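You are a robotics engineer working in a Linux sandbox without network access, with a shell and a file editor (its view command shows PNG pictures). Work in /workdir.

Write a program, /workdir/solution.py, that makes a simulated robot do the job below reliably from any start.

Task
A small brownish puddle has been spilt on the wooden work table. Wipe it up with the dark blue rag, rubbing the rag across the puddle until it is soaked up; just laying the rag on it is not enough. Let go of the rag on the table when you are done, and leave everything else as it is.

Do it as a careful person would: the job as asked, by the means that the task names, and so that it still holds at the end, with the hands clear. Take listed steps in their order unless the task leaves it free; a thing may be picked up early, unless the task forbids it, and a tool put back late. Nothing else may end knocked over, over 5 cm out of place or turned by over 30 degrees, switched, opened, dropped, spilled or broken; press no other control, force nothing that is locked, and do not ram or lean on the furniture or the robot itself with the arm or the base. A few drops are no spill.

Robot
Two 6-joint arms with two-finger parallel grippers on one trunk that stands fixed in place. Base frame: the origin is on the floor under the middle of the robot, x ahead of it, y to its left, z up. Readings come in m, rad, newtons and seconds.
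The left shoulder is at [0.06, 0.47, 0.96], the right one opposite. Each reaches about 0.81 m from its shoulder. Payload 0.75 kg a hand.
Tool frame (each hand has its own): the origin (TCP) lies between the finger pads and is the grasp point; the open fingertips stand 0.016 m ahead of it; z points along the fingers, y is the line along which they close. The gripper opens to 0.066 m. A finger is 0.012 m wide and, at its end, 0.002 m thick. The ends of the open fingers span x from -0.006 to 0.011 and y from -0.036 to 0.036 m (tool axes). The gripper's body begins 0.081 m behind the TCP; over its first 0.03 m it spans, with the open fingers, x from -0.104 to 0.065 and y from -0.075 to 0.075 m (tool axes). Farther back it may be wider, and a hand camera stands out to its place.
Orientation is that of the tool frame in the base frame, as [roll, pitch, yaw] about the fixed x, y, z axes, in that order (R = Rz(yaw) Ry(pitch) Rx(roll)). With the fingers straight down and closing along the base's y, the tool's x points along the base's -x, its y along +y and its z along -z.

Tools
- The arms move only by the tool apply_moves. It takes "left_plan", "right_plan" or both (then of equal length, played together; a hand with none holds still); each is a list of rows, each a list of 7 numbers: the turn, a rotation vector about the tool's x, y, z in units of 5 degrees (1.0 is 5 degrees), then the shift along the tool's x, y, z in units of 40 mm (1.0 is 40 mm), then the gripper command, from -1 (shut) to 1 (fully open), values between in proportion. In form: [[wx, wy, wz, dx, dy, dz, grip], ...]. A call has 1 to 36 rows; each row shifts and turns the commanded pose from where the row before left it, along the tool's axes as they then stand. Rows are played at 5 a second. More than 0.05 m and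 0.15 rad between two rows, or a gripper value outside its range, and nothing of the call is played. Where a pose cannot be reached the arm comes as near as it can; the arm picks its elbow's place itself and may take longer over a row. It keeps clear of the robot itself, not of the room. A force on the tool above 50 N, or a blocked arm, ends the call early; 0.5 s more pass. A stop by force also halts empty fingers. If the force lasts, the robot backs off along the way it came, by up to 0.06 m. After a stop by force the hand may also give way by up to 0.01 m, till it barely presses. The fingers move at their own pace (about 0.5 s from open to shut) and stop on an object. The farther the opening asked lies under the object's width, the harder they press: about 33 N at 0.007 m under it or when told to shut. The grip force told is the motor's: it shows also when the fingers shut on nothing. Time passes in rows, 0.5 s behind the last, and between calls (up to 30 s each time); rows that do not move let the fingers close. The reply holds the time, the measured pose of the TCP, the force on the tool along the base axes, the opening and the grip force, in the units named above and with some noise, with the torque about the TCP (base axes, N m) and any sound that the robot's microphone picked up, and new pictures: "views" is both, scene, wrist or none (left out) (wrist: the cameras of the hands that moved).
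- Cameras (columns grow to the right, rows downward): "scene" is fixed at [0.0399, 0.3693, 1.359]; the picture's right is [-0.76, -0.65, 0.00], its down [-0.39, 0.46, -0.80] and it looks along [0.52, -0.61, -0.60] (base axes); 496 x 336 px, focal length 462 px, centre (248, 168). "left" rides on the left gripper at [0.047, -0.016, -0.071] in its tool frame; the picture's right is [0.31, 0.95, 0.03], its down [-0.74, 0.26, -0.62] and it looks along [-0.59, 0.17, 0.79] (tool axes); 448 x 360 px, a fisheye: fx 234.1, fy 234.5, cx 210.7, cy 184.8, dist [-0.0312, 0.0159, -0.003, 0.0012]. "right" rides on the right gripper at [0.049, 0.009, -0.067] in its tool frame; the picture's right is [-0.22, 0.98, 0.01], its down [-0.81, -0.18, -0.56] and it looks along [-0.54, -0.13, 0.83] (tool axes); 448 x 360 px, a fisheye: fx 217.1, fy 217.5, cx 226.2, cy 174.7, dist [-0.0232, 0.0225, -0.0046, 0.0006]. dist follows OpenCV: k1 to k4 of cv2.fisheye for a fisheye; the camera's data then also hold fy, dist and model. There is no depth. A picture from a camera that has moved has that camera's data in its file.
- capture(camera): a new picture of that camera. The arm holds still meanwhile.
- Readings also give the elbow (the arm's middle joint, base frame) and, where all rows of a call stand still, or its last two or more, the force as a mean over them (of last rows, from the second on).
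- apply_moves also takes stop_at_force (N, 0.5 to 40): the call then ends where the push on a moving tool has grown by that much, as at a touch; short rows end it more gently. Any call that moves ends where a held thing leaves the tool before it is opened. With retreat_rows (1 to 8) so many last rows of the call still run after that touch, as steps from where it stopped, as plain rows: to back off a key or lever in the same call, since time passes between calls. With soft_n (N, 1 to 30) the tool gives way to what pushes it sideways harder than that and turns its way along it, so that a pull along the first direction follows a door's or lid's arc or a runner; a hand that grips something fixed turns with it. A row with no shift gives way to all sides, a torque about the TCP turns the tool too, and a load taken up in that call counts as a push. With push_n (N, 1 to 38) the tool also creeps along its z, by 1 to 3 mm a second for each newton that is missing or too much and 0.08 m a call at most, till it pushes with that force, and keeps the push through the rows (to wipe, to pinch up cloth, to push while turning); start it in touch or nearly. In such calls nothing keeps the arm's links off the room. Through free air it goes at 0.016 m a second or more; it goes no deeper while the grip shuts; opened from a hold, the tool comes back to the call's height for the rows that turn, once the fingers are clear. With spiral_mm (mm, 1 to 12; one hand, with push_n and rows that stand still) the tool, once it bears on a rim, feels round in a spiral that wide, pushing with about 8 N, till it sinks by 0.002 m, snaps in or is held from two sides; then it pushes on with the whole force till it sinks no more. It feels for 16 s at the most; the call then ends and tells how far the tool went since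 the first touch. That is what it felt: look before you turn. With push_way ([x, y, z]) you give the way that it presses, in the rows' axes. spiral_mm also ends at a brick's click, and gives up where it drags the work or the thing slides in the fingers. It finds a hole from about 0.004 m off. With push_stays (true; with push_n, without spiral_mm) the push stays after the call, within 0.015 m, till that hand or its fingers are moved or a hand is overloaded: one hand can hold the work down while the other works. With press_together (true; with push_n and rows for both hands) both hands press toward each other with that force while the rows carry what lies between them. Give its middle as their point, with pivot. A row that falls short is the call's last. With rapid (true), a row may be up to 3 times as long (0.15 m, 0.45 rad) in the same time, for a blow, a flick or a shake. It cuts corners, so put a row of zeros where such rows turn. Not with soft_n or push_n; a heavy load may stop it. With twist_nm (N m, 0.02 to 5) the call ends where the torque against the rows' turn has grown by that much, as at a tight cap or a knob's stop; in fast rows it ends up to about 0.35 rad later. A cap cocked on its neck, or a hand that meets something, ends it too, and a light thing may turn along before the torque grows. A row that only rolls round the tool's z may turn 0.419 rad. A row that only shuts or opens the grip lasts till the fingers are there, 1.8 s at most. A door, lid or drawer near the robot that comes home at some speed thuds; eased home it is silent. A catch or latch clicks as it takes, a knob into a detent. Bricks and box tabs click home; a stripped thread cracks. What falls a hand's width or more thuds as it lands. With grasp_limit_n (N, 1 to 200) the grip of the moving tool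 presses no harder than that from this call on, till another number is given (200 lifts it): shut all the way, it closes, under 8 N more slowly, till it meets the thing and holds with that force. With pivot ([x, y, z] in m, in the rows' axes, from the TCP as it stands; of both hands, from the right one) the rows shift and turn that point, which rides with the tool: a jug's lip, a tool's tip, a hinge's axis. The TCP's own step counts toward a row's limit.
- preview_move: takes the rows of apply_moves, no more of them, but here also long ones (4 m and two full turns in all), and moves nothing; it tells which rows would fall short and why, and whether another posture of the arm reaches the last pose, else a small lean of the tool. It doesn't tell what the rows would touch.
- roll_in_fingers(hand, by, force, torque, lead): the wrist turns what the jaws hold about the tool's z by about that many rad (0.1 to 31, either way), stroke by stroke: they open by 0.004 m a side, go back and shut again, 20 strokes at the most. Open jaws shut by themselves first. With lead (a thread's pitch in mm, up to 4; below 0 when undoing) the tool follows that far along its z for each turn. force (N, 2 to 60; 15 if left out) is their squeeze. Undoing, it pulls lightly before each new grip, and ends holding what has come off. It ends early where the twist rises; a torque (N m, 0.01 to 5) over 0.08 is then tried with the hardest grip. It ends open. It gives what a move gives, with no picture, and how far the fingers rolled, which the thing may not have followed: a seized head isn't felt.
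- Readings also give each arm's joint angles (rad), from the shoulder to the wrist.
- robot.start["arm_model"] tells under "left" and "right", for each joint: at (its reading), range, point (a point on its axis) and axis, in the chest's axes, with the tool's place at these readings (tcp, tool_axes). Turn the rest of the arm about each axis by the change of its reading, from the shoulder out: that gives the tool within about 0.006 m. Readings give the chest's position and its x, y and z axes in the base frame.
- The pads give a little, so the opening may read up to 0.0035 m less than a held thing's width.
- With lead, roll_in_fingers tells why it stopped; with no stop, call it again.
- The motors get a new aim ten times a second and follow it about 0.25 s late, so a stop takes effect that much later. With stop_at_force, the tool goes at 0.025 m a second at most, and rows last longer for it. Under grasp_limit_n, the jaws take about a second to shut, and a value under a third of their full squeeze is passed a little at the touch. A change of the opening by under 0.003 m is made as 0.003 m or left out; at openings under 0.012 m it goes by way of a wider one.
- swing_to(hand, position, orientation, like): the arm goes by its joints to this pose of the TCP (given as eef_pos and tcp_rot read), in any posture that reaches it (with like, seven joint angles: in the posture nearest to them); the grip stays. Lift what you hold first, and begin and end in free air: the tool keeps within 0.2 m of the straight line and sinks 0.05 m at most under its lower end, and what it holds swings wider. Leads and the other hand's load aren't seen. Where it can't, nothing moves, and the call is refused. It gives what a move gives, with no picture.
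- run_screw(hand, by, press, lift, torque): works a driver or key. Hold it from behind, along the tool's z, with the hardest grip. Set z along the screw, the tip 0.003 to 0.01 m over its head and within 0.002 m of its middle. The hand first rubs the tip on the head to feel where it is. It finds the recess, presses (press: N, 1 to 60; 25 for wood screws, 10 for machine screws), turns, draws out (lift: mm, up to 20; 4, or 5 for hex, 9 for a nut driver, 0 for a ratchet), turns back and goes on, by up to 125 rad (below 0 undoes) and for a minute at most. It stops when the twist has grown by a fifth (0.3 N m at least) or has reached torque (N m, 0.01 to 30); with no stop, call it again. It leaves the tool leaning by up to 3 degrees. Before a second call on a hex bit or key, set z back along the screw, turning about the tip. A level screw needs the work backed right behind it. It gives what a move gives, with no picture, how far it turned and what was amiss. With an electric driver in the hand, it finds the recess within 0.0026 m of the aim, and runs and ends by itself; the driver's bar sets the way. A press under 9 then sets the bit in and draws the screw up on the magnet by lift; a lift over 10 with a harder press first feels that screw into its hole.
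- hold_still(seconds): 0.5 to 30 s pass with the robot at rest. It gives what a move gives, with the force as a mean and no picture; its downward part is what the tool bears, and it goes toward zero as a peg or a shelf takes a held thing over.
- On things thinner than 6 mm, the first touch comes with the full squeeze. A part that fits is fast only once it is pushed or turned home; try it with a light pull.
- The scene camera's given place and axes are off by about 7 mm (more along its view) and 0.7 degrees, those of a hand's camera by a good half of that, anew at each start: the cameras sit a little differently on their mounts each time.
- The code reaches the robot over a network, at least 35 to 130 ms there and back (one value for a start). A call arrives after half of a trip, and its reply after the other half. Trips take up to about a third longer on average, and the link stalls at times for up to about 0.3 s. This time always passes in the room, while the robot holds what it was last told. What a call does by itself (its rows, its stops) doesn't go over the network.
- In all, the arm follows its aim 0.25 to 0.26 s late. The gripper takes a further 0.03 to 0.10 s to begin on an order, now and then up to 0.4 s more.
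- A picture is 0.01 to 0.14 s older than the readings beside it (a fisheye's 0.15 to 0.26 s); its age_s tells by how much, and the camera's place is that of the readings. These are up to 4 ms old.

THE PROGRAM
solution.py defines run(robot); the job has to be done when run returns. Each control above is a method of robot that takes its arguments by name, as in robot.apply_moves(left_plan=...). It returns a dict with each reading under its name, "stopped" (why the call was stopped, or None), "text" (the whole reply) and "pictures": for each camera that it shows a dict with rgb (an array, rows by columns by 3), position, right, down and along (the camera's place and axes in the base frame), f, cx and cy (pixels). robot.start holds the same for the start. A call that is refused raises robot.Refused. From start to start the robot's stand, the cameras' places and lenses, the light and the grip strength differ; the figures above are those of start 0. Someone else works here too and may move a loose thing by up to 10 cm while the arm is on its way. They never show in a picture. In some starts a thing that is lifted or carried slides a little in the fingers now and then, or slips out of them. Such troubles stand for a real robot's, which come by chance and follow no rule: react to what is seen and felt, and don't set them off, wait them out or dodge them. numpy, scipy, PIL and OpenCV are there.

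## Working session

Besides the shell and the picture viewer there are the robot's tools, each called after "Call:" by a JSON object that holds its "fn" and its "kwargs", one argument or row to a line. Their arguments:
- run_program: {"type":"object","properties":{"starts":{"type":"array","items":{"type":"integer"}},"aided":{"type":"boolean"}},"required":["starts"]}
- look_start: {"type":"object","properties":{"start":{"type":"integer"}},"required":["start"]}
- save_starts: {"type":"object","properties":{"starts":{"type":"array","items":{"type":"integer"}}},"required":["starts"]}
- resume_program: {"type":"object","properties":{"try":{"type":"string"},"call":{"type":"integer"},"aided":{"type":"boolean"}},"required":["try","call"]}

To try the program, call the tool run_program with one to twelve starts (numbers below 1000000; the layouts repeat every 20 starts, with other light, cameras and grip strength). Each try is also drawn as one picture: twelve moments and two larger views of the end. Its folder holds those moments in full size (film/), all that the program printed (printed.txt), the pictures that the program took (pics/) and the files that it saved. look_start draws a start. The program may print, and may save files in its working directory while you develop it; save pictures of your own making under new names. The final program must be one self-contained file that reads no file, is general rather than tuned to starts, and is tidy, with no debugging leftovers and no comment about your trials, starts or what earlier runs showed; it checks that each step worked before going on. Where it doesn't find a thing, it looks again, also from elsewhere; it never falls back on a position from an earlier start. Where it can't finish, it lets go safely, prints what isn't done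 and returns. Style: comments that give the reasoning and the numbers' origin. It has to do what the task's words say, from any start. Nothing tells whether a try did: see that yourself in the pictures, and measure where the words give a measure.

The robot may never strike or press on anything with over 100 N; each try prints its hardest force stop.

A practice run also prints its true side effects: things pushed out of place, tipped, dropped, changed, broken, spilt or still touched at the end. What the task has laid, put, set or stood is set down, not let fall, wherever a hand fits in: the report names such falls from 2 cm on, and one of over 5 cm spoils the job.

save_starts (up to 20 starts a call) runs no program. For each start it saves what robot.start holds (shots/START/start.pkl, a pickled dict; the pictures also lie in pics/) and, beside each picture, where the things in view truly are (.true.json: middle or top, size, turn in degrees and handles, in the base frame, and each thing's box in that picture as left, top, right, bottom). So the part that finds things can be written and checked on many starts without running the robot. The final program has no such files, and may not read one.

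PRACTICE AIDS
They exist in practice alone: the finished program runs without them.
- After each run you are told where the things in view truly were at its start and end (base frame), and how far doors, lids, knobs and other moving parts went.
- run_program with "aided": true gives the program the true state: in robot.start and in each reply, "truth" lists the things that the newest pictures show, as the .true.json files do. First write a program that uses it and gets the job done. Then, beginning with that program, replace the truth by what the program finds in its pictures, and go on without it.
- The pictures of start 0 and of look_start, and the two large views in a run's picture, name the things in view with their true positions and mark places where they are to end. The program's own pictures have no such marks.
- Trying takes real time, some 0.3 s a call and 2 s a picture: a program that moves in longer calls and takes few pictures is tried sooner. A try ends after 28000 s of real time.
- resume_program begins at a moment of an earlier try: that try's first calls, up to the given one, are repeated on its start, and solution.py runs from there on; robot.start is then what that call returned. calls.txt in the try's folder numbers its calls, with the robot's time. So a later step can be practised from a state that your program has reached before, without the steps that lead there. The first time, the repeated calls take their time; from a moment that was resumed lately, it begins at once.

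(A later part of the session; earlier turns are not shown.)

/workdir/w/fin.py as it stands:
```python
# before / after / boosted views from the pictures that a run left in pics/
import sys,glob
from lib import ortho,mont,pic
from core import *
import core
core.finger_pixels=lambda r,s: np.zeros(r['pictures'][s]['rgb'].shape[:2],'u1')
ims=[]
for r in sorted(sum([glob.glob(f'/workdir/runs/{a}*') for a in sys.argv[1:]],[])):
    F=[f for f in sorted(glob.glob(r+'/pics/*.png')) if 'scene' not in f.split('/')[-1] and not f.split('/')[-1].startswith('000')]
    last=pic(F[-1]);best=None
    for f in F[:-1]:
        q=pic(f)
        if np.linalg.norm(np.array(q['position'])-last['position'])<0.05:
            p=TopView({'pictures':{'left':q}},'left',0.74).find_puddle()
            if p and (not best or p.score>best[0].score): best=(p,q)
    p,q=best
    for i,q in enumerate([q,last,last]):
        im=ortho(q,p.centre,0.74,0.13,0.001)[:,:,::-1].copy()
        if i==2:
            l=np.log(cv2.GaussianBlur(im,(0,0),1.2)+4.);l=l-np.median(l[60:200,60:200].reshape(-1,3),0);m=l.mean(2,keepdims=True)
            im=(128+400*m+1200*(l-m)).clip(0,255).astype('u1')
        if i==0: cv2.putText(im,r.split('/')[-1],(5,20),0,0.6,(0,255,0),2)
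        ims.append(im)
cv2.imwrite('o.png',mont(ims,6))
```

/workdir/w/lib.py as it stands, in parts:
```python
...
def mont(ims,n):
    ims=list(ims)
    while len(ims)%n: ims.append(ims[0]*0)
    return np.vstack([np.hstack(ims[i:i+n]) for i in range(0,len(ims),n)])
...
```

Call:
{"fn": "run_program", "kwargs": {
  "starts": [300,301,302,303,305,307,309,310,313,314,317,319]
}}

```text
start 300: the program ran to its end; ended at 97 s after 33 calls; force stops 0; side effects: none; picture: runs/019_start300/film.png
truly, at the start (base frame, m): dark blue rag middle [0.475, -0.115, 0.744], its own corners [[0.385, -0.056, 0.74], [0.432, -0.039, 0.741], [0.571, -0.118, 0.74], [0.546, -0.072, 0.74]], 55% lying open; white paper serviette middle [0.525, 0.296, 0.739], its own corners [[0.456, 0.326, 0.738], [0.463, 0.333, 0.738], [0.588, 0.335, 0.739], [0.58, 0.342, 0.738]], 53% lying open; wick sticker middle [0.582, 0.209, 0.738], turned -156.0 degrees; wooden craft stick middle [0.661, 0.148, 0.795], turned -136.0 degrees; scale tare key middle [0.475, 0.401, 0.76], slid to -0.0 (shut 0.0, open 0.001); waxy gold tin middle [0.622, -0.147, 0.758], turned -71.0 degrees; scale power key middle [0.474, 0.421, 0.76], slid to -0.0 (shut 0.0, open 0.001); wooden craft stick middle [0.683, 0.226, 0.799], turned -146.0 degrees; wooden craft stick middle [0.69, 0.196, 0.797], turned 140.0 degrees; purple wax bowl middle [0.691, 0.176, 0.767], turned -24.0 degrees; wooden craft stick middle [0.711, 0.143, 0.799], turned -140.0 degrees; probe thermometer middle [0.668, -0.005, 0.744], turned 85.0 degrees; probe sheath middle [0.666, -0.065, 0.744], turned 89.0 degrees; white kitchen scale middle [0.551, 0.44, 0.755], turned -88.0 degrees; teal gas lighter middle [0.706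, 0.057, 0.743], turned -100.0 degrees; gold tin lid middle [0.743, -0.112, 0.777], turned -81.0 degrees
truly, at the end (base frame, m): dark blue rag middle [0.489, -0.103, 0.748], its own corners [[0.44, -0.017, 0.74], [0.455, -0.032, 0.771], [0.577, -0.112, 0.74], [0.551, -0.067, 0.74]], 50% lying open; wooden craft stick middle [0.661, 0.148, 0.795], turned -136.0 degrees; wick sticker middle [0.582, 0.209, 0.738], turned -156.0 degrees; probe thermometer middle [0.668, -0.005, 0.744], turned 85.0 degrees; wooden craft stick middle [0.69, 0.196, 0.797], turned 140.0 degrees; white paper serviette middle [0.525, 0.296, 0.739], its own corners [[0.456, 0.326, 0.738], [0.463, 0.333, 0.738], [0.588, 0.335, 0.739], [0.58, 0.342, 0.738]], 53% lying open; wooden craft stick middle [0.683, 0.226, 0.799], turned -146.0 degrees; purple wax bowl middle [0.691, 0.176, 0.767], turned -24.0 degrees; probe sheath middle [0.666, -0.065, 0.744], turned 89.0 degrees; teal gas lighter middle [0.706, 0.057, 0.743], turned -100.0 degrees; waxy gold tin middle [0.622, -0.147, 0.758], turned -71.0 degrees; copper tin lid middle [0.709, -0.022, 0.745], turned -94.0 degrees; scale unit key middle [0.475, 0.381, 0.76], slid to -0.0 (shut 0.0, open 0.001); black tin lid middle [0.77, 0.063, 0.743], turned -94.0 degrees; gold tin lid middle [0.743, -0.112, 0.777], turned -81.0 degrees; black tin middle [0.778, -0.024, 0.755], turned -94.0 degrees
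truly, parts that move: scale tare key slides from 0 (shut) to 1 (open) mm: -0 at the start, -0 to -0 on the way, -0 at the end; scale power key slides from 0 (shut) to 1 (open) mm: -0 at the start, -0 to -0 on the way, -0 at the end; scale unit key slides from 0 (shut) to 1 (open) mm: -0 at the start, -0 to -0 on the way, -0 at the end; thermometer unit key slides from 0 (shut) to 1 (open) mm: -0 at the start, -0 to -0 on the way, -0 at the end; thermometer power key slides from 0 (shut) to 1 (open) mm: -0 at the start, -0 to -0 on the way, -0 at the end; lighter button slides from 0 (shut) to 4 (open) mm: -0 at the start, -0 to -0 on the way, -0 at the end

start 301: the program ran to its end; ended at 98 s after 35 calls; force stops 0; side effects: none; picture: runs/019_start301/film.png
truly, at the start (base frame, m): dark blue rag middle [0.46, -0.132, 0.748], its own corners [[0.374, -0.068, 0.744], [0.421, -0.054, 0.745], [0.555, -0.141, 0.744], [0.533, -0.093, 0.744]], 55% lying open; white paper serviette middle [0.531, 0.275, 0.743], its own corners [[0.464, 0.309, 0.742], [0.472, 0.316, 0.742], [0.597, 0.312, 0.743], [0.589, 0.318, 0.742]], 53% lying open; scale unit key middle [0.487, 0.363, 0.764], slid to -0.0 (shut 0.0, open 0.001); wooden craft stick middle [0.66, 0.121, 0.799], turned -139.0 degrees; scale tare key middle [0.487, 0.383, 0.764], slid to -0.0 (shut 0.0, open 0.001); wooden craft stick middle [0.686, 0.198, 0.803], turned -150.0 degrees; wooden craft stick middle [0.691, 0.167, 0.801], turned 137.0 degrees; scale power key middle [0.487, 0.403, 0.764], slid to -0.0 (shut 0.0, open 0.001); purple wax bowl middle [0.691, 0.147, 0.771], turned -27.0 degrees; wooden craft stick middle [0.709, 0.113, 0.803], turned -143.0 degrees; wick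 sticker middle [0.657, 0.247, 0.742], turned -126.0 degrees; probe thermometer middle [0.659, -0.032, 0.748], turned 82.0 degrees; waxy gold tin middle [0.612, -0.107, 0.762], turned -136.0 degrees; white kitchen scale middle [0.566, 0.418, 0.759], turned -91.0 degrees; teal gas lighter middle [0.7, 0.027, 0.747], turned -103.0 degrees; copper tin lid middle [0.698, -0.051, 0.749], turned -97.0 degrees
truly, at the end (base frame, m): dark blue rag middle [0.457, -0.123, 0.75], its own corners [[0.384, -0.061, 0.744], [0.422, -0.056, 0.758], [0.546, -0.108, 0.744], [0.509, -0.07, 0.744]], 50% lying open; wooden craft stick middle [0.66, 0.121, 0.799], turned -139.0 degrees; probe thermometer middle [0.659, -0.032, 0.748], turned 82.0 degrees; waxy gold tin middle [0.612, -0.107, 0.762], turned -136.0 degrees; white paper serviette middle [0.531, 0.275, 0.743], its own corners [[0.464, 0.309, 0.742], [0.472, 0.316, 0.742], [0.597, 0.312, 0.743], [0.589, 0.318, 0.742]], 53% lying open; wooden craft stick middle [0.691, 0.167, 0.801], turned 137.0 degrees; wooden craft stick middle [0.709, 0.113, 0.803], turned -143.0 degrees; wooden craft stick middle [0.686, 0.198, 0.803], turned -150.0 degrees; purple wax bowl middle [0.691, 0.147, 0.771], turned -27.0 degrees; probe sheath middle [0.654, -0.092, 0.748], turned 86.0 degrees; teal gas lighter middle [0.7, 0.027, 0.747], turned -103.0 degrees; copper tin lid middle [0.698, -0.051, 0.749], turned -97.0 degrees; scale unit key middle [0.487, 0.363, 0.764], slid to -0.0 (shut 0.0, open 0.001); wick sticker middle [0.657, 0.247, 0.742], turned -126.0 degrees; scale tare key middle [0.487, 0.383, 0.764], slid to -0.0 (shut 0.0, open 0.001); scale power key middle [0.487, 0.403, 0.764], slid to -0.0 (shut 0.0, open 0.001)
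truly, parts that move: scale unit key slides from 0 (shut) to 1 (open) mm: -0 at the start, -0 to -0 on the way, -0 at the end; scale tare key slides from 0 (shut) to 1 (open) mm: -0 at the start, -0 to -0 on the way, -0 at the end; scale power key slides from 0 (shut) to 1 (open) mm: -0 at the start, -0 to -0 on the way, -0 at the end; thermometer power key slides from 0 (shut) to 1 (open) mm: -0 at the start, -0 to -0 on the way, -0 at the end

start 302: the program ran to its end; ended at 92 s after 29 calls; force stops 0; side effects: none; picture: runs/019_start302/film.png
truly, at the start (base frame, m): dark blue rag middle [0.414, -0.09, 0.744], its own corners [[0.319, -0.037, 0.74], [0.365, -0.017, 0.741], [0.509, -0.086, 0.74], [0.481, -0.042, 0.74]], 55% lying open; wooden craft stick middle [0.579, 0.187, 0.795], turned -131.0 degrees; white paper serviette middle [0.432, 0.323, 0.739], its own corners [[0.36, 0.348, 0.738], [0.368, 0.356, 0.738], [0.492, 0.368, 0.739], [0.483, 0.373, 0.738]], 53% lying open; wooden craft stick middle [0.604, 0.236, 0.797], turned 144.0 degrees; wooden craft stick middle [0.595, 0.266, 0.799], turned -142.0 degrees; wooden craft stick middle [0.629, 0.186, 0.799], turned -135.0 degrees; waxy gold tin middle [0.555, -0.153, 0.758], turned -145.0 degrees; purple wax bowl middle [0.606, 0.217, 0.767], turned -19.0 degrees; probe thermometer middle [0.597, 0.035, 0.744], turned 89.0 degrees; wick sticker middle [0.529, 0.336, 0.738], turned -107.0 degrees; scale unit key middle [0.376, 0.405, 0.76], slid to -0.0 (shut 0.0, open 0.001); teal gas lighter middle [0.631, 0.099, 0.743], turned -95.0 degrees; lighter button middle [0.621, 0.067, 0.743], slid to -0.0 (shut 0.0, open 0.004); scale tare key middle [0.374, 0.425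, 0.76], slid to -0.0 (shut 0.0, open 0.001); scale power key middle [0.371, 0.445, 0.76], slid to -0.0 (shut 0.0, open 0.001); copper tin lid middle [0.639, 0.021, 0.745], turned -89.0 degrees
truly, at the end (base frame, m): dark blue rag middle [0.445, -0.067, 0.748], its own corners [[0.405, 0.008, 0.74], [0.409, -0.005, 0.769], [0.533, -0.061, 0.74], [0.482, -0.017, 0.74]], 46% lying open; wooden craft stick middle [0.579, 0.187, 0.795], turned -131.0 degrees; probe thermometer middle [0.597, 0.035, 0.744], turned 89.0 degrees; wooden craft stick middle [0.629, 0.186, 0.799], turned -135.0 degrees; wooden craft stick middle [0.604, 0.236, 0.797], turned 144.0 degrees; white paper serviette middle [0.432, 0.323, 0.739], its own corners [[0.36, 0.348, 0.738], [0.368, 0.356, 0.738], [0.492, 0.368, 0.739], [0.483, 0.373, 0.738]], 53% lying open; wooden craft stick middle [0.595, 0.266, 0.799], turned -142.0 degrees; purple wax bowl middle [0.606, 0.217, 0.767], turned -19.0 degrees; probe sheath middle [0.6, -0.025, 0.744], turned 94.0 degrees; copper tin lid middle [0.639, 0.021, 0.745], turned -89.0 degrees; waxy gold tin middle [0.555, -0.153, 0.758], turned -145.0 degrees; wick sticker middle [0.529, 0.336, 0.738], turned -107.0 degrees; gold tin lid middle [0.669, -0.053, 0.777], turned -57.0 degrees; scale unit key middle [0.376, 0.405, 0.76], slid to -0.0 (shut 0.0, open 0.001); shut gold tin middle [0.669, -0.053, 0.759], turned -57.0 degrees; black tin lid middle [0.694, 0.11, 0.743], turned -89.0 degrees
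truly, parts that move: scale unit key slides from 0 (shut) to 1 (open) mm: -0 at the start, -0 to -0 on the way, -0 at the end; lighter button slides from 0 (shut) to 4 (open) mm: -0 at the start, -0 to -0 on the way, -0 at the end; scale tare key slides from 0 (shut) to 1 (open) mm: -0 at the start, -0 to -0 on the way, -0 at the end; scale power key slides from 0 (shut) to 1 (open) mm: -0 at the start, -0 to -0 on the way, -0 at the end; thermometer unit key slides from 0 (shut) to 1 (open) mm: -0 at the start, -0 to -0 on the way, -0 at the end; thermometer power key slides from 0 (shut) to 1 (open) mm: -0 at the start, -0 to -0 on the way, -0 at the end

start 303: the program ran to its end; ended at 90 s after 28 calls; force stops 0; side effects: none; picture: runs/019_start303/film.png
truly, at the start (base frame, m): dark blue rag middle [0.482, -0.828, 0.756], its own corners [[0.395, -0.766, 0.751], [0.442, -0.751, 0.752], [0.577, -0.835, 0.751], [0.554, -0.789, 0.751]], 55% lying open; scale unit key middle [0.501, -0.333, 0.771], slid to -0.0 (shut 0.0, open 0.001); scale tare key middle [0.502, -0.313, 0.771], slid to -0.0 (shut 0.0, open 0.001); crumpled tissue middle [0.559, 0.009, 0.761]; scale power key middle [0.502, -0.293, 0.771], slid to -0.0 (shut 0.0, open 0.001); white paper serviette middle [0.547, -0.42, 0.751], its own corners [[0.48, -0.387, 0.749], [0.488, -0.38, 0.749], [0.613, -0.383, 0.75], [0.604, -0.376, 0.75]], 53% lying open; white kitchen scale middle [0.58, -0.277, 0.766], turned -90.0 degrees; wooden craft stick middle [0.703, -0.495, 0.81], turned -149.0 degrees; wooden craft stick middle [0.678, -0.573, 0.807], turned -138.0 degrees; wooden craft stick middle [0.709, -0.526, 0.808], turned 138.0 degrees; wick sticker middle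 [0.685, -0.456, 0.749], turned -146.0 degrees; purple wax bowl middle [0.709, -0.546, 0.778], turned -26.0 degrees; wooden craft stick middle [0.727, -0.579, 0.81], turned -142.0 degrees
truly, at the end (base frame, m): dark blue rag middle [0.517, -0.812, 0.757], its own corners [[0.447, -0.735, 0.751], [0.481, -0.734, 0.769], [0.609, -0.825, 0.751], [0.589, -0.778, 0.751]], 54% lying open; wooden craft stick middle [0.678, -0.573, 0.807], turned -138.0 degrees; wooden craft stick middle [0.709, -0.526, 0.808], turned 138.0 degrees; probe thermometer middle [0.679, -0.726, 0.756], turned 82.0 degrees; wooden craft stick middle [0.727, -0.579, 0.81], turned -142.0 degrees; wooden craft stick middle [0.703, -0.495, 0.81], turned -149.0 degrees; white paper serviette middle [0.547, -0.42, 0.751], its own corners [[0.48, -0.387, 0.749], [0.488, -0.38, 0.749], [0.613, -0.383, 0.75], [0.604, -0.376, 0.75]], 53% lying open; purple wax bowl middle [0.709, -0.546, 0.778], turned -26.0 degrees; teal gas lighter middle [0.72, -0.665, 0.754], turned -102.0 degrees; crumpled tissue middle [0.559, 0.009, 0.761]; probe sheath middle [0.675, -0.785, 0.756], turned 87.0 degrees; wick sticker middle [0.685, -0.456, 0.749], turned -146.0 degrees; copper tin lid middle [0.719, -0.744, 0.757], turned -96.0 degrees; scale unit key middle [0.501, -0.333, 0.771], slid to -0.0 (shut 0.0, open 0.001); scale tare key middle [0.502, -0.313, 0.771], slid to -0.0 (shut 0.0, open 0.001); gold tin lid middle [0.751, -0.808, 0.788], turned -96.0 degrees
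truly, parts that move: scale unit key slides from 0 (shut) to 1 (open) mm: -0 at the start, -0 to -0 on the way, -0 at the end; scale tare key slides from 0 (shut) to 1 (open) mm: -0 at the start, -0 to -0 on the way, -0 at the end; scale power key slides from 0 (shut) to 1 (open) mm: -0 at the start, -0 to -0 on the way, -0 at the end; lighter button slides from 0 (shut) to 4 (open) mm: -0 at the start, -0 to -0 on the way, -0 at the end; thermometer power key slides from 0 (shut) to 1 (open) mm: -0 at the start, -0 to -0 on the way, -0 at the end

start 305: the program ran to its end; ended at 90 s after 28 calls; force stops 0; side effects: none; picture: runs/019_start305/film.png
truly, at the start (base frame, m): dark blue rag middle [0.418, -0.029, 0.75], its own corners [[0.321, 0.017, 0.746], [0.364, 0.04, 0.747], [0.513, -0.019, 0.746], [0.482, 0.023, 0.746]], 55% lying open; white paper serviette middle [0.41, 0.385, 0.745], its own corners [[0.337, 0.405, 0.744], [0.344, 0.413, 0.744], [0.467, 0.433, 0.745], [0.458, 0.438, 0.744]], 53% lying open; wick sticker middle [0.483, 0.307, 0.744], turned -58.0 degrees; wooden craft stick middle [0.566, 0.258, 0.801], turned -128.0 degrees; wooden craft stick middle [0.577, 0.338, 0.805], turned -139.0 degrees; wooden craft stick middle [0.587, 0.309, 0.803], turned 148.0 degrees; scale unit key middle [0.349, 0.462, 0.765], slid to -0.0 (shut 0.0, open 0.001); scale tare key middle [0.346, 0.482, 0.765], slid to -0.0 (shut 0.0, open 0.001); wooden craft stick middle [0.615, 0.26, 0.804], turned -132.0 degrees; purple wax bowl middle [0.591, 0.289, 0.773], turned -16.0 degrees; waxy gold tin middle [0.556, -0.008, 0.764], turned -73.0 degrees; scale power key middle [0.342, 0.502, 0.765], slid to -0.0 (shut 0.0,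 open 0.001); probe thermometer middle [0.593, 0.107, 0.75], turned 93.0 degrees; white kitchen scale middle [0.416, 0.531, 0.761], turned -80.0 degrees; teal gas lighter middle [0.623, 0.174, 0.749], turned -92.0 degrees; probe sheath middle [0.6, 0.048, 0.75], turned 97.0 degrees
truly, at the end (base frame, m): dark blue rag middle [0.441, 0.004, 0.752], its own corners [[0.384, 0.071, 0.746], [0.407, 0.066, 0.76], [0.527, 0.018, 0.746], [0.493, 0.055, 0.746]], 48% lying open; wooden craft stick middle [0.566, 0.258, 0.801], turned -128.0 degrees; wick sticker middle [0.483, 0.307, 0.744], turned -58.0 degrees; probe thermometer middle [0.593, 0.107, 0.75], turned 93.0 degrees; waxy gold tin middle [0.556, -0.008, 0.764], turned -73.0 degrees; wooden craft stick middle [0.615, 0.26, 0.804], turned -132.0 degrees; wooden craft stick middle [0.587, 0.309, 0.803], turned 148.0 degrees; white paper serviette middle [0.41, 0.385, 0.745], its own corners [[0.337, 0.405, 0.744], [0.344, 0.413, 0.744], [0.467, 0.433, 0.745], [0.458, 0.438, 0.744]], 53% lying open; lighter button middle [0.615, 0.14, 0.749], slid to -0.0 (shut 0.0, open 0.004); probe sheath middle [0.6, 0.048, 0.75], turned 97.0 degrees; purple wax bowl middle [0.591, 0.289, 0.773], turned -16.0 degrees; wooden craft stick middle [0.577, 0.338, 0.805], turned -139.0 degrees; teal gas lighter middle [0.623, 0.174, 0.749], turned -92.0 degrees; copper tin lid middle [0.636, 0.096, 0.751], turned -86.0 degrees; black tin lid middle [0.685, 0.188, 0.749], turned -86.0 degrees; gold tin lid middle [0.686, 0.007, 0.783], turned -61.0 degrees
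truly, parts that move: scale unit key slides from 0 (shut) to 1 (open) mm: -0 at the start, -0 to -0 on the way, -0 at the end; scale tare key slides from 0 (shut) to 1 (open) mm: -0 at the start, -0 to -0 on the way, -0 at the end; scale power key slides from 0 (shut) to 1 (open) mm: -0 at the start, -0 to -0 on the way, -0 at the end; lighter button slides from 0 (shut) to 4 (open) mm: -0 at the start, -0 to -0 on the way, -0 at the end; thermometer unit key slides from 0 (shut) to 1 (open) mm: -0 at the start, -0 to -0 on the way, -0 at the end

start 307: the program ran to its end; ended at 90 s after 28 calls; force stops 0; side effects: none; picture: runs/019_start307/film.png
truly, at the start (base frame, m): dark blue rag middle [0.501, -0.808, 0.754], its own corners [[0.41, -0.75, 0.75], [0.457, -0.733, 0.751], [0.596, -0.811, 0.75], [0.571, -0.765, 0.75]], 55% lying open; crumpled tissue middle [0.538, 0.031, 0.76]; scale unit key middle [0.496, -0.312, 0.77], slid to -0.0 (shut 0.0, open 0.001); scale tare key middle [0.495, -0.292, 0.77], slid to -0.0 (shut 0.0, open 0.001); scale power key middle [0.495, -0.272, 0.77], slid to -0.0 (shut 0.0, open 0.001); white paper serviette middle [0.546, -0.397, 0.749], its own corners [[0.477, -0.368, 0.748], [0.485, -0.361, 0.748], [0.61, -0.357, 0.749], [0.601, -0.351, 0.748]], 53% lying open; white kitchen scale middle [0.572, -0.253, 0.765], turned -88.0 degrees; wooden craft stick middle [0.684, -0.544, 0.805], turned -135.0 degrees
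truly, at the end (base frame, m): dark blue rag middle [0.493, -0.79, 0.755], its own corners [[0.438, -0.71, 0.752], [0.461, -0.722, 0.756], [0.583, -0.793, 0.75], [0.552, -0.749, 0.75]], 49% lying open; wooden craft stick middle [0.684, -0.544, 0.805], turned -135.0 degrees; wooden craft stick middle [0.713, -0.496, 0.807], turned 141.0 degrees; wooden craft stick middle [0.734, -0.548, 0.809], turned -139.0 degrees; white paper serviette middle [0.546, -0.397, 0.749], its own corners [[0.477, -0.368, 0.748], [0.485, -0.361, 0.748], [0.61, -0.357, 0.749], [0.601, -0.351, 0.748]], 53% lying open; probe thermometer middle [0.692, -0.696, 0.754], turned 85.0 degrees; wooden craft stick middle [0.706, -0.465, 0.809], turned -146.0 degrees; purple wax bowl middle [0.714, -0.515, 0.777], turned -23.0 degrees; teal gas lighter middle [0.73, -0.634, 0.753], turned -99.0 degrees; crumpled tissue middle [0.538, 0.031, 0.76]; probe sheath middle [0.691, -0.756, 0.754], turned 90.0 degrees; wick sticker middle [0.68, -0.419, 0.748], turned -133.0 degrees; scale unit key middle [0.496, -0.312, 0.77], slid to -0.0 (shut 0.0, open 0.001); copper tin lid middle [0.733, -0.713, 0.755], turned -93.0 degrees; scale tare key middle [0.495, -0.292, 0.77], slid to -0.0 (shut 0.0, open 0.001); scale power key middle [0.495, -0.272, 0.77], slid to -0.0 (shut 0.0, open 0.001)
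truly, parts that move: scale unit key slides from 0 (shut) to 1 (open) mm: -0 at the start, -0 to -0 on the way, -0 at the end; scale tare key slides from 0 (shut) to 1 (open) mm: -0 at the start, -0 to -0 on the way, -0 at the end; scale power key slides from 0 (shut) to 1 (open) mm: -0 at the start, -0 to -0 on the way, -0 at the end; lighter button slides from 0 (shut) to 4 (open) mm: -0 at the start, -0 to -0 on the way, -0 at the end; thermometer power key slides from 0 (shut) to 1 (open) mm: -0 at the start, -0 to -0 on the way, -0 at the end

start 309: the program ran to its end; ended at 94 s after 33 calls; force stops 0; side effects: none; picture: runs/019_start309/film.png
truly, at the start (base frame, m): dark blue rag middle [0.447, -0.042, 0.738], its own corners [[0.352, 0.008, 0.734], [0.397, 0.029, 0.735], [0.542, -0.037, 0.734], [0.513, 0.006, 0.734]], 55% lying open; white paper serviette middle [0.459, 0.371, 0.733], its own corners [[0.387, 0.395, 0.732], [0.395, 0.402, 0.732], [0.519, 0.416, 0.733], [0.509, 0.422, 0.732]], 53% lying open; wooden craft stick middle [0.608, 0.236, 0.789], turned -131.0 degrees; scale unit key middle [0.402, 0.452, 0.754], slid to -0.0 (shut 0.0, open 0.001); wooden craft stick middle [0.623, 0.316, 0.793], turned -141.0 degrees; wooden craft stick middle [0.633, 0.286, 0.791], turned 145.0 degrees; scale tare key middle [0.4, 0.472, 0.754], slid to -0.0 (shut 0.0, open 0.001); wooden craft stick middle [0.658, 0.236, 0.793], turned -134.0 degrees; scale power key middle [0.397, 0.491, 0.754], slid to -0.0 (shut 0.0, open 0.001); purple wax bowl middle [0.635, 0.267, 0.761], turned -18.0 degrees; probe thermometer middle [0.629, 0.085, 0.738], turned 90.0 degrees; waxy gold tin middle [0.632, -0.062, 0.752], turned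 -65.0 degrees; wick sticker middle [0.582, 0.4, 0.732], turned -92.0 degrees; white kitchen scale middle [0.473, 0.517, 0.749], turned -83.0 degrees; probe sheath middle [0.633, 0.025, 0.738], turned 94.0 degrees; teal gas lighter middle [0.661, 0.15, 0.737], turned -94.0 degrees
truly, at the end (base frame, m): dark blue rag middle [0.493, -0.024, 0.741], its own corners [[0.438, 0.03, 0.734], [0.443, 0.031, 0.76], [0.574, 0.007, 0.734], [0.539, 0.037, 0.734]], 47% lying open; wooden craft stick middle [0.608, 0.236, 0.789], turned -131.0 degrees; probe thermometer middle [0.629, 0.085, 0.738], turned 90.0 degrees; wooden craft stick middle [0.658, 0.236, 0.793], turned -134.0 degrees; wooden craft stick middle [0.633, 0.286, 0.791], turned 145.0 degrees; white paper serviette middle [0.459, 0.371, 0.733], its own corners [[0.387, 0.395, 0.732], [0.395, 0.402, 0.732], [0.519, 0.416, 0.733], [0.509, 0.422, 0.732]], 53% lying open; probe sheath middle [0.633, 0.025, 0.738], turned 94.0 degrees; purple wax bowl middle [0.635, 0.267, 0.761], turned -18.0 degrees; wooden craft stick middle [0.623, 0.316, 0.793], turned -141.0 degrees; teal gas lighter middle [0.661, 0.15, 0.737], turned -94.0 degrees; copper tin lid middle [0.671, 0.071, 0.739], turned -88.0 degrees; waxy gold tin middle [0.632, -0.062, 0.752], turned -65.0 degrees; gold tin lid middle [0.711, 0.012, 0.771], turned -88.0 degrees; scale unit key middle [0.402, 0.452, 0.754], slid to -0.0 (shut 0.0, open 0.001); shut gold tin middle [0.711, 0.012, 0.753], turned -88.0 degrees; black tin lid middle [0.725, 0.161, 0.737], turned -88.0 degrees
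truly, parts that move: scale unit key slides from 0 (shut) to 1 (open) mm: -0 at the start, -0 to -0 on the way, -0 at the end; scale tare key slides from 0 (shut) to 1 (open) mm: -0 at the start, -0 to -0 on the way, -0 at the end; scale power key slides from 0 (shut) to 1 (open) mm: -0 at the start, -0 to -0 on the way, -0 at the end; lighter button slides from 0 (shut) to 4 (open) mm: -0 at the start, -0 to -0 on the way, -0 at the end; thermometer unit key slides from 0 (shut) to 1 (open) mm: -0 at the start, -0 to -0 on the way, -0 at the end; thermometer power key slides from 0 (shut) to 1 (open) mm: -0 at the start, -0 to -0 on the way, -0 at the end

start 310: the program ran to its end; ended at 100 s after 33 calls; force stops 0; side effects: none; picture: runs/019_start310/film.png
truly, at the start (base frame, m): dark blue rag middle [0.46, -0.069, 0.752], its own corners [[0.364, -0.02, 0.747], [0.409, 0.002, 0.748], [0.555, -0.062, 0.747], [0.525, -0.019, 0.747]], 55% lying open; white paper serviette middle [0.463, 0.345, 0.747], its own corners [[0.391, 0.367, 0.745], [0.398, 0.375, 0.745], [0.522, 0.391, 0.746], [0.512, 0.396, 0.746]], 53% lying open; wooden craft stick middle [0.615, 0.214, 0.803], turned -129.0 degrees; wick sticker middle [0.56, 0.299, 0.745], turned -74.0 degrees; scale unit key middle [0.404, 0.424, 0.767], slid to -0.0 (shut 0.0, open 0.001); wooden craft stick middle [0.629, 0.294, 0.806], turned -140.0 degrees; wooden craft stick middle [0.639, 0.264, 0.804], turned 147.0 degrees; scale tare key middle [0.401, 0.444, 0.767], slid to -0.0 (shut 0.0, open 0.001); scale power key middle [0.398, 0.464, 0.767], slid to -0.0 (shut 0.0, open 0.001); purple wax bowl middle [0.642, 0.245, 0.774], turned -17.0 degrees; wooden craft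 stick middle [0.665, 0.214, 0.806], turned -133.0 degrees; waxy gold tin middle [0.601, -0.081, 0.765], turned -119.0 degrees; white kitchen scale middle [0.473, 0.491, 0.762], turned -82.0 degrees; probe thermometer middle [0.639, 0.062, 0.752], turned 91.0 degrees; speckled purple bowl middle [0.714, 0.394, 0.774], turned -87.0 degrees; probe sheath middle [0.644, 0.003, 0.752], turned 96.0 degrees
truly, at the end (base frame, m): dark blue rag middle [0.483, -0.024, 0.754], its own corners [[0.413, 0.045, 0.747], [0.463, 0.035, 0.755], [0.561, -0.007, 0.747], [0.521, 0.029, 0.747]], 48% lying open; wooden craft stick middle [0.615, 0.214, 0.803], turned -129.0 degrees; probe thermometer middle [0.639, 0.062, 0.752], turned 91.0 degrees; wooden craft stick middle [0.665, 0.214, 0.806], turned -133.0 degrees; probe sheath middle [0.644, 0.003, 0.752], turned 96.0 degrees; wooden craft stick middle [0.639, 0.264, 0.804], turned 147.0 degrees; waxy gold tin middle [0.601, -0.081, 0.765], turned -119.0 degrees; purple wax bowl middle [0.642, 0.245, 0.774], turned -17.0 degrees; wick sticker middle [0.56, 0.299, 0.745], turned -74.0 degrees; wooden craft stick middle [0.629, 0.294, 0.806], turned -140.0 degrees; white paper serviette middle [0.463, 0.345, 0.747], its own corners [[0.391, 0.367, 0.745], [0.398, 0.375, 0.745], [0.522, 0.391, 0.746], [0.512, 0.396, 0.746]], 53% lying open; copper tin lid middle [0.682, 0.05, 0.753], turned -87.0 degrees; gold tin lid middle [0.723, -0.009, 0.784], turned -87.0 degrees; shut gold tin middle [0.723, -0.009, 0.767], turned -87.0 degrees; scale unit key middle [0.404, 0.424, 0.767], slid to -0.0 (shut 0.0, open 0.001); black tin lid middle [0.733, 0.141, 0.751], turned -87.0 degrees
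truly, parts that move: scale unit key slides from 0 (shut) to 1 (open) mm: -0 at the start, -0 to -0 on the way, -0 at the end; scale tare key slides from 0 (shut) to 1 (open) mm: -0 at the start, -0 to -0 on the way, -0 at the end; scale power key slides from 0 (shut) to 1 (open) mm: -0 at the start, -0 to -0 on the way, -0 at the end; lighter button slides from 0 (shut) to 4 (open) mm: -0 at the start, -0 to -0 on the way, -0 at the end

start 313: the program ran to its end; ended at 89 s after 31 calls; force stops 0; side effects: none; picture: runs/019_start313/film.png
truly, at the start (base frame, m): dark blue rag middle [0.491, -0.082, 0.74], its own corners [[0.404, -0.019, 0.735], [0.451, -0.004, 0.737], [0.587, -0.089, 0.735], [0.563, -0.042, 0.735]], 55% lying open; waxy gold tin middle [0.638, -0.064, 0.753], turned -115.0 degrees; white paper serviette middle [0.555, 0.327, 0.735], its own corners [[0.488, 0.359, 0.733], [0.496, 0.366, 0.734], [0.621, 0.364, 0.734], [0.612, 0.371, 0.734]], 53% lying open; scale unit key middle [0.509, 0.414, 0.755], slid to -0.0 (shut 0.0, open 0.001); scale tare key middle [0.509, 0.434, 0.755], slid to -0.0 (shut 0.0, open 0.001); wick sticker middle [0.639, 0.233, 0.733], turned -137.0 degrees; wooden craft stick middle [0.687, 0.174, 0.791], turned -138.0 degrees; scale power key middle [0.509, 0.454, 0.755], slid to -0.0 (shut 0.0, open 0.001); wooden craft stick middle [0.712, 0.252, 0.794], turned -149.0 degrees; wooden craft stick middle [0.717, 0.221, 0.793], turned 138.0 degrees; purple wax bowl middle [0.717, 0.201, 0.762], turned -26.0 degrees; wooden craft stick middle [0.736, 0.168, 0.794], turned -142.0 degrees; probe thermometer middle [0.688, 0.022, 0.74], turned 83.0 degrees; gold tin lid middle [0.76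, -0.061, 0.773], turned -96.0 degrees; copper tin lid middle [0.728, 0.003, 0.741], turned -96.0 degrees; white kitchen scale middle [0.587, 0.47, 0.75], turned -90.0 degrees
truly, at the end (base frame, m): dark blue rag middle [0.482, -0.07, 0.743], its own corners [[0.464, 0.03, 0.736], [0.459, -0.001, 0.766], [0.561, -0.095, 0.735], [0.539, -0.045, 0.735]], 46% lying open; wooden craft stick middle [0.687, 0.174, 0.791], turned -138.0 degrees; probe thermometer middle [0.688, 0.022, 0.74], turned 83.0 degrees; waxy gold tin middle [0.638, -0.064, 0.753], turned -115.0 degrees; wick sticker middle [0.639, 0.233, 0.733], turned -137.0 degrees; wooden craft stick middle [0.736, 0.168, 0.794], turned -142.0 degrees; wooden craft stick middle [0.717, 0.221, 0.793], turned 138.0 degrees; white paper serviette middle [0.555, 0.327, 0.735], its own corners [[0.488, 0.359, 0.733], [0.496, 0.366, 0.734], [0.621, 0.364, 0.734], [0.612, 0.371, 0.734]], 53% lying open; probe sheath middle [0.684, -0.038, 0.74], turned 87.0 degrees; purple wax bowl middle [0.717, 0.201, 0.762], turned -26.0 degrees; wooden craft stick middle [0.712, 0.252, 0.794], turned -149.0 degrees; teal gas lighter middle [0.728, 0.082, 0.738], turned -102.0 degrees; copper tin lid middle [0.728, 0.003, 0.741], turned -96.0 degrees; scale unit key middle [0.509, 0.414, 0.755], slid to -0.0 (shut 0.0, open 0.001); gold tin lid middle [0.76, -0.061, 0.773], turned -96.0 degrees; shut gold tin middle [0.76, -0.061, 0.755], turned -96.0 degrees
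truly, parts that move: scale unit key slides from 0 (shut) to 1 (open) mm: -0 at the start, -0 to -0 on the way, -0 at the end; scale tare key slides from 0 (shut) to 1 (open) mm: -0 at the start, -0 to -0 on the way, -0 at the end; scale power key slides from 0 (shut) to 1 (open) mm: -0 at the start, -0 to -0 on the way, -0 at the end; thermometer power key slides from 0 (shut) to 1 (open) mm: -0 at the start, -0 to -0 on the way, -0 at the end; lighter button slides from 0 (shut) to 4 (open) mm: -0 at the start, -0 to -0 on the way, -0 at the end

start 314: the program ran to its end; ended at 97 s after 33 calls; force stops 0; side effects: none; picture: runs/019_start314/film.png
truly, at the start (base frame, m): dark blue rag middle [0.601, -0.745, 0.755], its own corners [[0.505, -0.695, 0.751], [0.55, -0.674, 0.752], [0.696, -0.739, 0.751], [0.667, -0.696, 0.751]], 55% lying open; crumpled tissue middle [0.563, 0.094, 0.761]; white kitchen scale middle [0.622, -0.186, 0.765], turned -82.0 degrees; white paper serviette middle [0.61, -0.332, 0.75], its own corners [[0.538, -0.309, 0.748], [0.545, -0.301, 0.749], [0.669, -0.286, 0.749], [0.66, -0.281, 0.749]], 53% lying open; wick sticker middle [0.644, -0.396, 0.749], turned -147.0 degrees
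truly, at the end (base frame, m): dark blue rag middle [0.609, -0.752, 0.756], its own corners [[0.522, -0.698, 0.751], [0.566, -0.687, 0.755], [0.7, -0.745, 0.751], [0.672, -0.705, 0.751]], 52% lying open; wooden craft stick middle [0.76, -0.465, 0.806], turned -130.0 degrees; wick sticker middle [0.644, -0.396, 0.749], turned -147.0 degrees; wooden craft stick middle [0.784, -0.415, 0.808], turned 146.0 degrees; probe thermometer middle [0.782, -0.617, 0.755], turned 90.0 degrees; wooden craft stick middle [0.81, -0.465, 0.809], turned -134.0 degrees; white paper serviette middle [0.61, -0.332, 0.75], its own corners [[0.538, -0.309, 0.748], [0.545, -0.301, 0.749], [0.669, -0.286, 0.749], [0.66, -0.281, 0.749]], 53% lying open; wooden craft stick middle [0.774, -0.385, 0.81], turned -141.0 degrees; purple wax bowl middle [0.787, -0.435, 0.777], turned -18.0 degrees; teal gas lighter middle [0.814, -0.552, 0.753], turned -94.0 degrees; probe sheath middle [0.786, -0.677, 0.755], turned 95.0 degrees; copper tin lid middle [0.824, -0.63, 0.756], turned -88.0 degrees; scale unit key middle [0.552, -0.252, 0.77], slid to -0.0 (shut 0.0, open 0.001); crumpled tissue middle [0.563, 0.094, 0.761]; waxy gold tin middle [0.774, -0.758, 0.768], turned -101.0 degrees; scale power key middle [0.547, -0.212, 0.77], slid to -0.0 (shut 0.0, open 0.001)
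truly, parts that move: scale unit key slides from 0 (shut) to 1 (open) mm: -0 at the start, -0 to -0 on the way, -0 at the end; scale tare key slides from 0 (shut) to 1 (open) mm: -0 at the start, -0 to -0 on the way, -0 at the end; scale power key slides from 0 (shut) to 1 (open) mm: -0 at the start, -0 to -0 on the way, -0 at the end; lighter button slides from 0 (shut) to 4 (open) mm: -0 at the start, -0 to -0 on the way, -0 at the end

start 317: the program ran to its end; ended at 91 s after 28 calls; force stops 0; side effects: none; picture: runs/019_start317/film.png
truly, at the start (base frame, m): dark blue rag middle [0.597, -0.764, 0.753], its own corners [[0.503, -0.713, 0.749], [0.547, -0.692, 0.75], [0.693, -0.758, 0.749], [0.664, -0.715, 0.749]], 55% lying open; white paper serviette middle [0.609, -0.35, 0.748], its own corners [[0.538, -0.326, 0.747], [0.545, -0.319, 0.747], [0.669, -0.305, 0.748], [0.66, -0.3, 0.747]], 53% lying open; crumpled tissue middle [0.565, 0.076, 0.759]; white kitchen scale middle [0.623, -0.204, 0.764], turned -83.0 degrees
truly, at the end (base frame, m): dark blue rag middle [0.583, -0.733, 0.753], its own corners [[0.496, -0.675, 0.749], [0.538, -0.664, 0.752], [0.674, -0.725, 0.749], [0.634, -0.678, 0.749]], 54% lying open; wooden craft stick middle [0.759, -0.485, 0.804], turned -131.0 degrees; wooden craft stick middle [0.783, -0.435, 0.806], turned 145.0 degrees; white paper serviette middle [0.609, -0.35, 0.748], its own corners [[0.538, -0.326, 0.747], [0.545, -0.319, 0.747], [0.669, -0.305, 0.748], [0.66, -0.3, 0.747]], 53% lying open; wooden craft stick middle [0.808, -0.485, 0.808], turned -134.0 degrees; wooden craft stick middle [0.774, -0.405, 0.808], turned -141.0 degrees; probe thermometer middle [0.779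, -0.636, 0.753], turned 90.0 degrees; purple wax bowl middle [0.786, -0.454, 0.776], turned -18.0 degrees; lighter button middle [0.803, -0.604, 0.752], slid to -0.0 (shut 0.0, open 0.004); teal gas lighter middle [0.812, -0.571, 0.752], turned -94.0 degrees; probe sheath middle [0.783, -0.696, 0.753], turned 94.0 degrees; scale unit key middle [0.552, -0.27, 0.769], slid to -0.0 (shut 0.0, open 0.001); copper tin lid middle [0.821, -0.65, 0.754], turned -88.0 degrees; wick sticker middle [0.729, -0.315, 0.747], turned -75.0 degrees; scale tare key middle [0.55, -0.25, 0.769], slid to -0.0 (shut 0.0, open 0.001); crumpled tissue middle [0.565, 0.076, 0.759]
truly, parts that move: lighter button slides from 0 (shut) to 4 (open) mm: -0 at the start, -0 to -0 on the way, -0 at the end; scale unit key slides from 0 (shut) to 1 (open) mm: -0 at the start, -0 to -0 on the way, -0 at the end; scale tare key slides from 0 (shut) to 1 (open) mm: -0 at the start, -0 to -0 on the way, -0 at the end; scale power key slides from 0 (shut) to 1 (open) mm: -0 at the start, -0 to -0 on the way, -0 at the end; thermometer power key slides from 0 (shut) to 1 (open) mm: -0 at the start, -0 to -0 on the way, -0 at the end

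start 319: the program ran to its end; ended at 90 s after 30 calls; force stops 0; side effects: none; picture: runs/019_start319/film.png
truly, at the start (base frame, m): dark blue rag middle [0.472, -0.084, 0.74], its own corners [[0.378, -0.031, 0.735], [0.424, -0.011, 0.737], [0.567, -0.081, 0.735], [0.539, -0.037, 0.735]], 55% lying open; waxy gold tin middle [0.643, -0.145, 0.753], turned -78.0 degrees; white paper serviette middle [0.493, 0.329, 0.735], its own corners [[0.423, 0.355, 0.733], [0.43, 0.362, 0.734], [0.554, 0.373, 0.734], [0.545, 0.379, 0.734]], 53% lying open; wooden craft stick middle [0.64, 0.191, 0.791], turned -132.0 degrees; scale unit key middle [0.439, 0.411, 0.755], slid to -0.0 (shut 0.0, open 0.001); wooden craft stick middle [0.665, 0.241, 0.793], turned 144.0 degrees; wooden craft stick middle [0.657, 0.271, 0.794], turned -143.0 degrees; scale tare key middle [0.437, 0.431, 0.755], slid to -0.0 (shut 0.0, open 0.001); wooden craft stick middle [0.689, 0.19, 0.794], turned -136.0 degrees; purple wax bowl middle [0.667, 0.221, 0.762], turned -20.0 degrees; scale power key middle [0.435, 0.451, 0.755], slid to -0.0 (shut 0.0, open 0.001); probe thermometer middle [0.657, 0.039, 0.74], turned 89.0 degrees; wick sticker middle [0.606, 0.327, 0.733], turned -119.0 degrees; teal gas lighter middle [0.691, 0.103, 0.738], turned -96.0 degrees; white kitchen scale middle [0.511, 0.474, 0.75], turned -84.0 degrees; copper tin lid middle [0.699, 0.025, 0.741], turned -90.0 degrees
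truly, at the end (base frame, m): dark blue rag middle [0.46, -0.065, 0.742], its own corners [[0.368, -0.022, 0.737], [0.411, -0.009, 0.762], [0.545, -0.033, 0.735], [0.502, -0.001, 0.735]], 51% lying open; wooden craft stick middle [0.64, 0.191, 0.791], turned -132.0 degrees; probe thermometer middle [0.657, 0.039, 0.74], turned 89.0 degrees; white paper serviette middle [0.493, 0.329, 0.735], its own corners [[0.423, 0.355, 0.733], [0.43, 0.362, 0.734], [0.554, 0.373, 0.734], [0.545, 0.379, 0.734]], 53% lying open; wooden craft stick middle [0.689, 0.19, 0.794], turned -136.0 degrees; wooden craft stick middle [0.665, 0.241, 0.793], turned 144.0 degrees; probe sheath middle [0.659, -0.021, 0.74], turned 93.0 degrees; purple wax bowl middle [0.667, 0.221, 0.762], turned -20.0 degrees; wooden craft stick middle [0.657, 0.271, 0.794], turned -143.0 degrees; teal gas lighter middle [0.691, 0.103, 0.738], turned -96.0 degrees; copper tin lid middle [0.699, 0.025, 0.741], turned -90.0 degrees; wick sticker middle [0.606, 0.327, 0.733], turned -119.0 degrees; scale unit key middle [0.439, 0.411, 0.755], slid to -0.0 (shut 0.0, open 0.001); waxy gold tin middle [0.643, -0.145, 0.753], turned -78.0 degrees; gold tin lid middle [0.737, -0.036, 0.773], turned -90.0 degrees; scale tare key middle [0.437, 0.431, 0.755], slid to -0.0 (shut 0.0, open 0.001)
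truly, parts that move: scale unit key slides from 0 (shut) to 1 (open) mm: -0 at the start, -0 to -0 on the way, -0 at the end; scale tare key slides from 0 (shut) to 1 (open) mm: -0 at the start, -0 to -0 on the way, -0 at the end; scale power key slides from 0 (shut) to 1 (open) mm: -0 at the start, -0 to -0 on the way, -0 at the end; thermometer unit key slides from 0 (shut) to 1 (open) mm: -0 at the start, -0 to -0 on the way, -0 at the end; thermometer power key slides from 0 (shut) to 1 (open) mm: -0 at the start, -0 to -0 on the way, -0 at the end; lighter button slides from 0 (shut) to 4 (open) mm: -0 at the start, -0 to -0 on the way, -0 at the end
```

```bash
cd /workdir/w; python3 fin.py 019; cat ../runs/019*/printed.txt | head; cmp core.py ../solution.py && echo identical; ls ../runs/019_start300/film; python3 - <<'E'
import glob,cv2
from lib import mont
ims=[]
for r in sorted(glob.glob('/workdir/runs/019*')):
    im=cv2.imread(r+'/film.png')[400:600,960:1280].copy();im=cv2.resize(im,(400,250));cv2.putText(im,r[-3:],(340,22),0,0.7,(0,255,0),2);ims.append(im)
cv2.imwrite('ends.png',mont(ims,4))
E
```

```text
identical
00_0s.png
01_5s.png
02_17s.png
03_24s.png
04_31s.png
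05_44s.png
06_51s.png
07_69s.png
08_75s.png
09_82s.png
10_93s.png
11_97s.png
```

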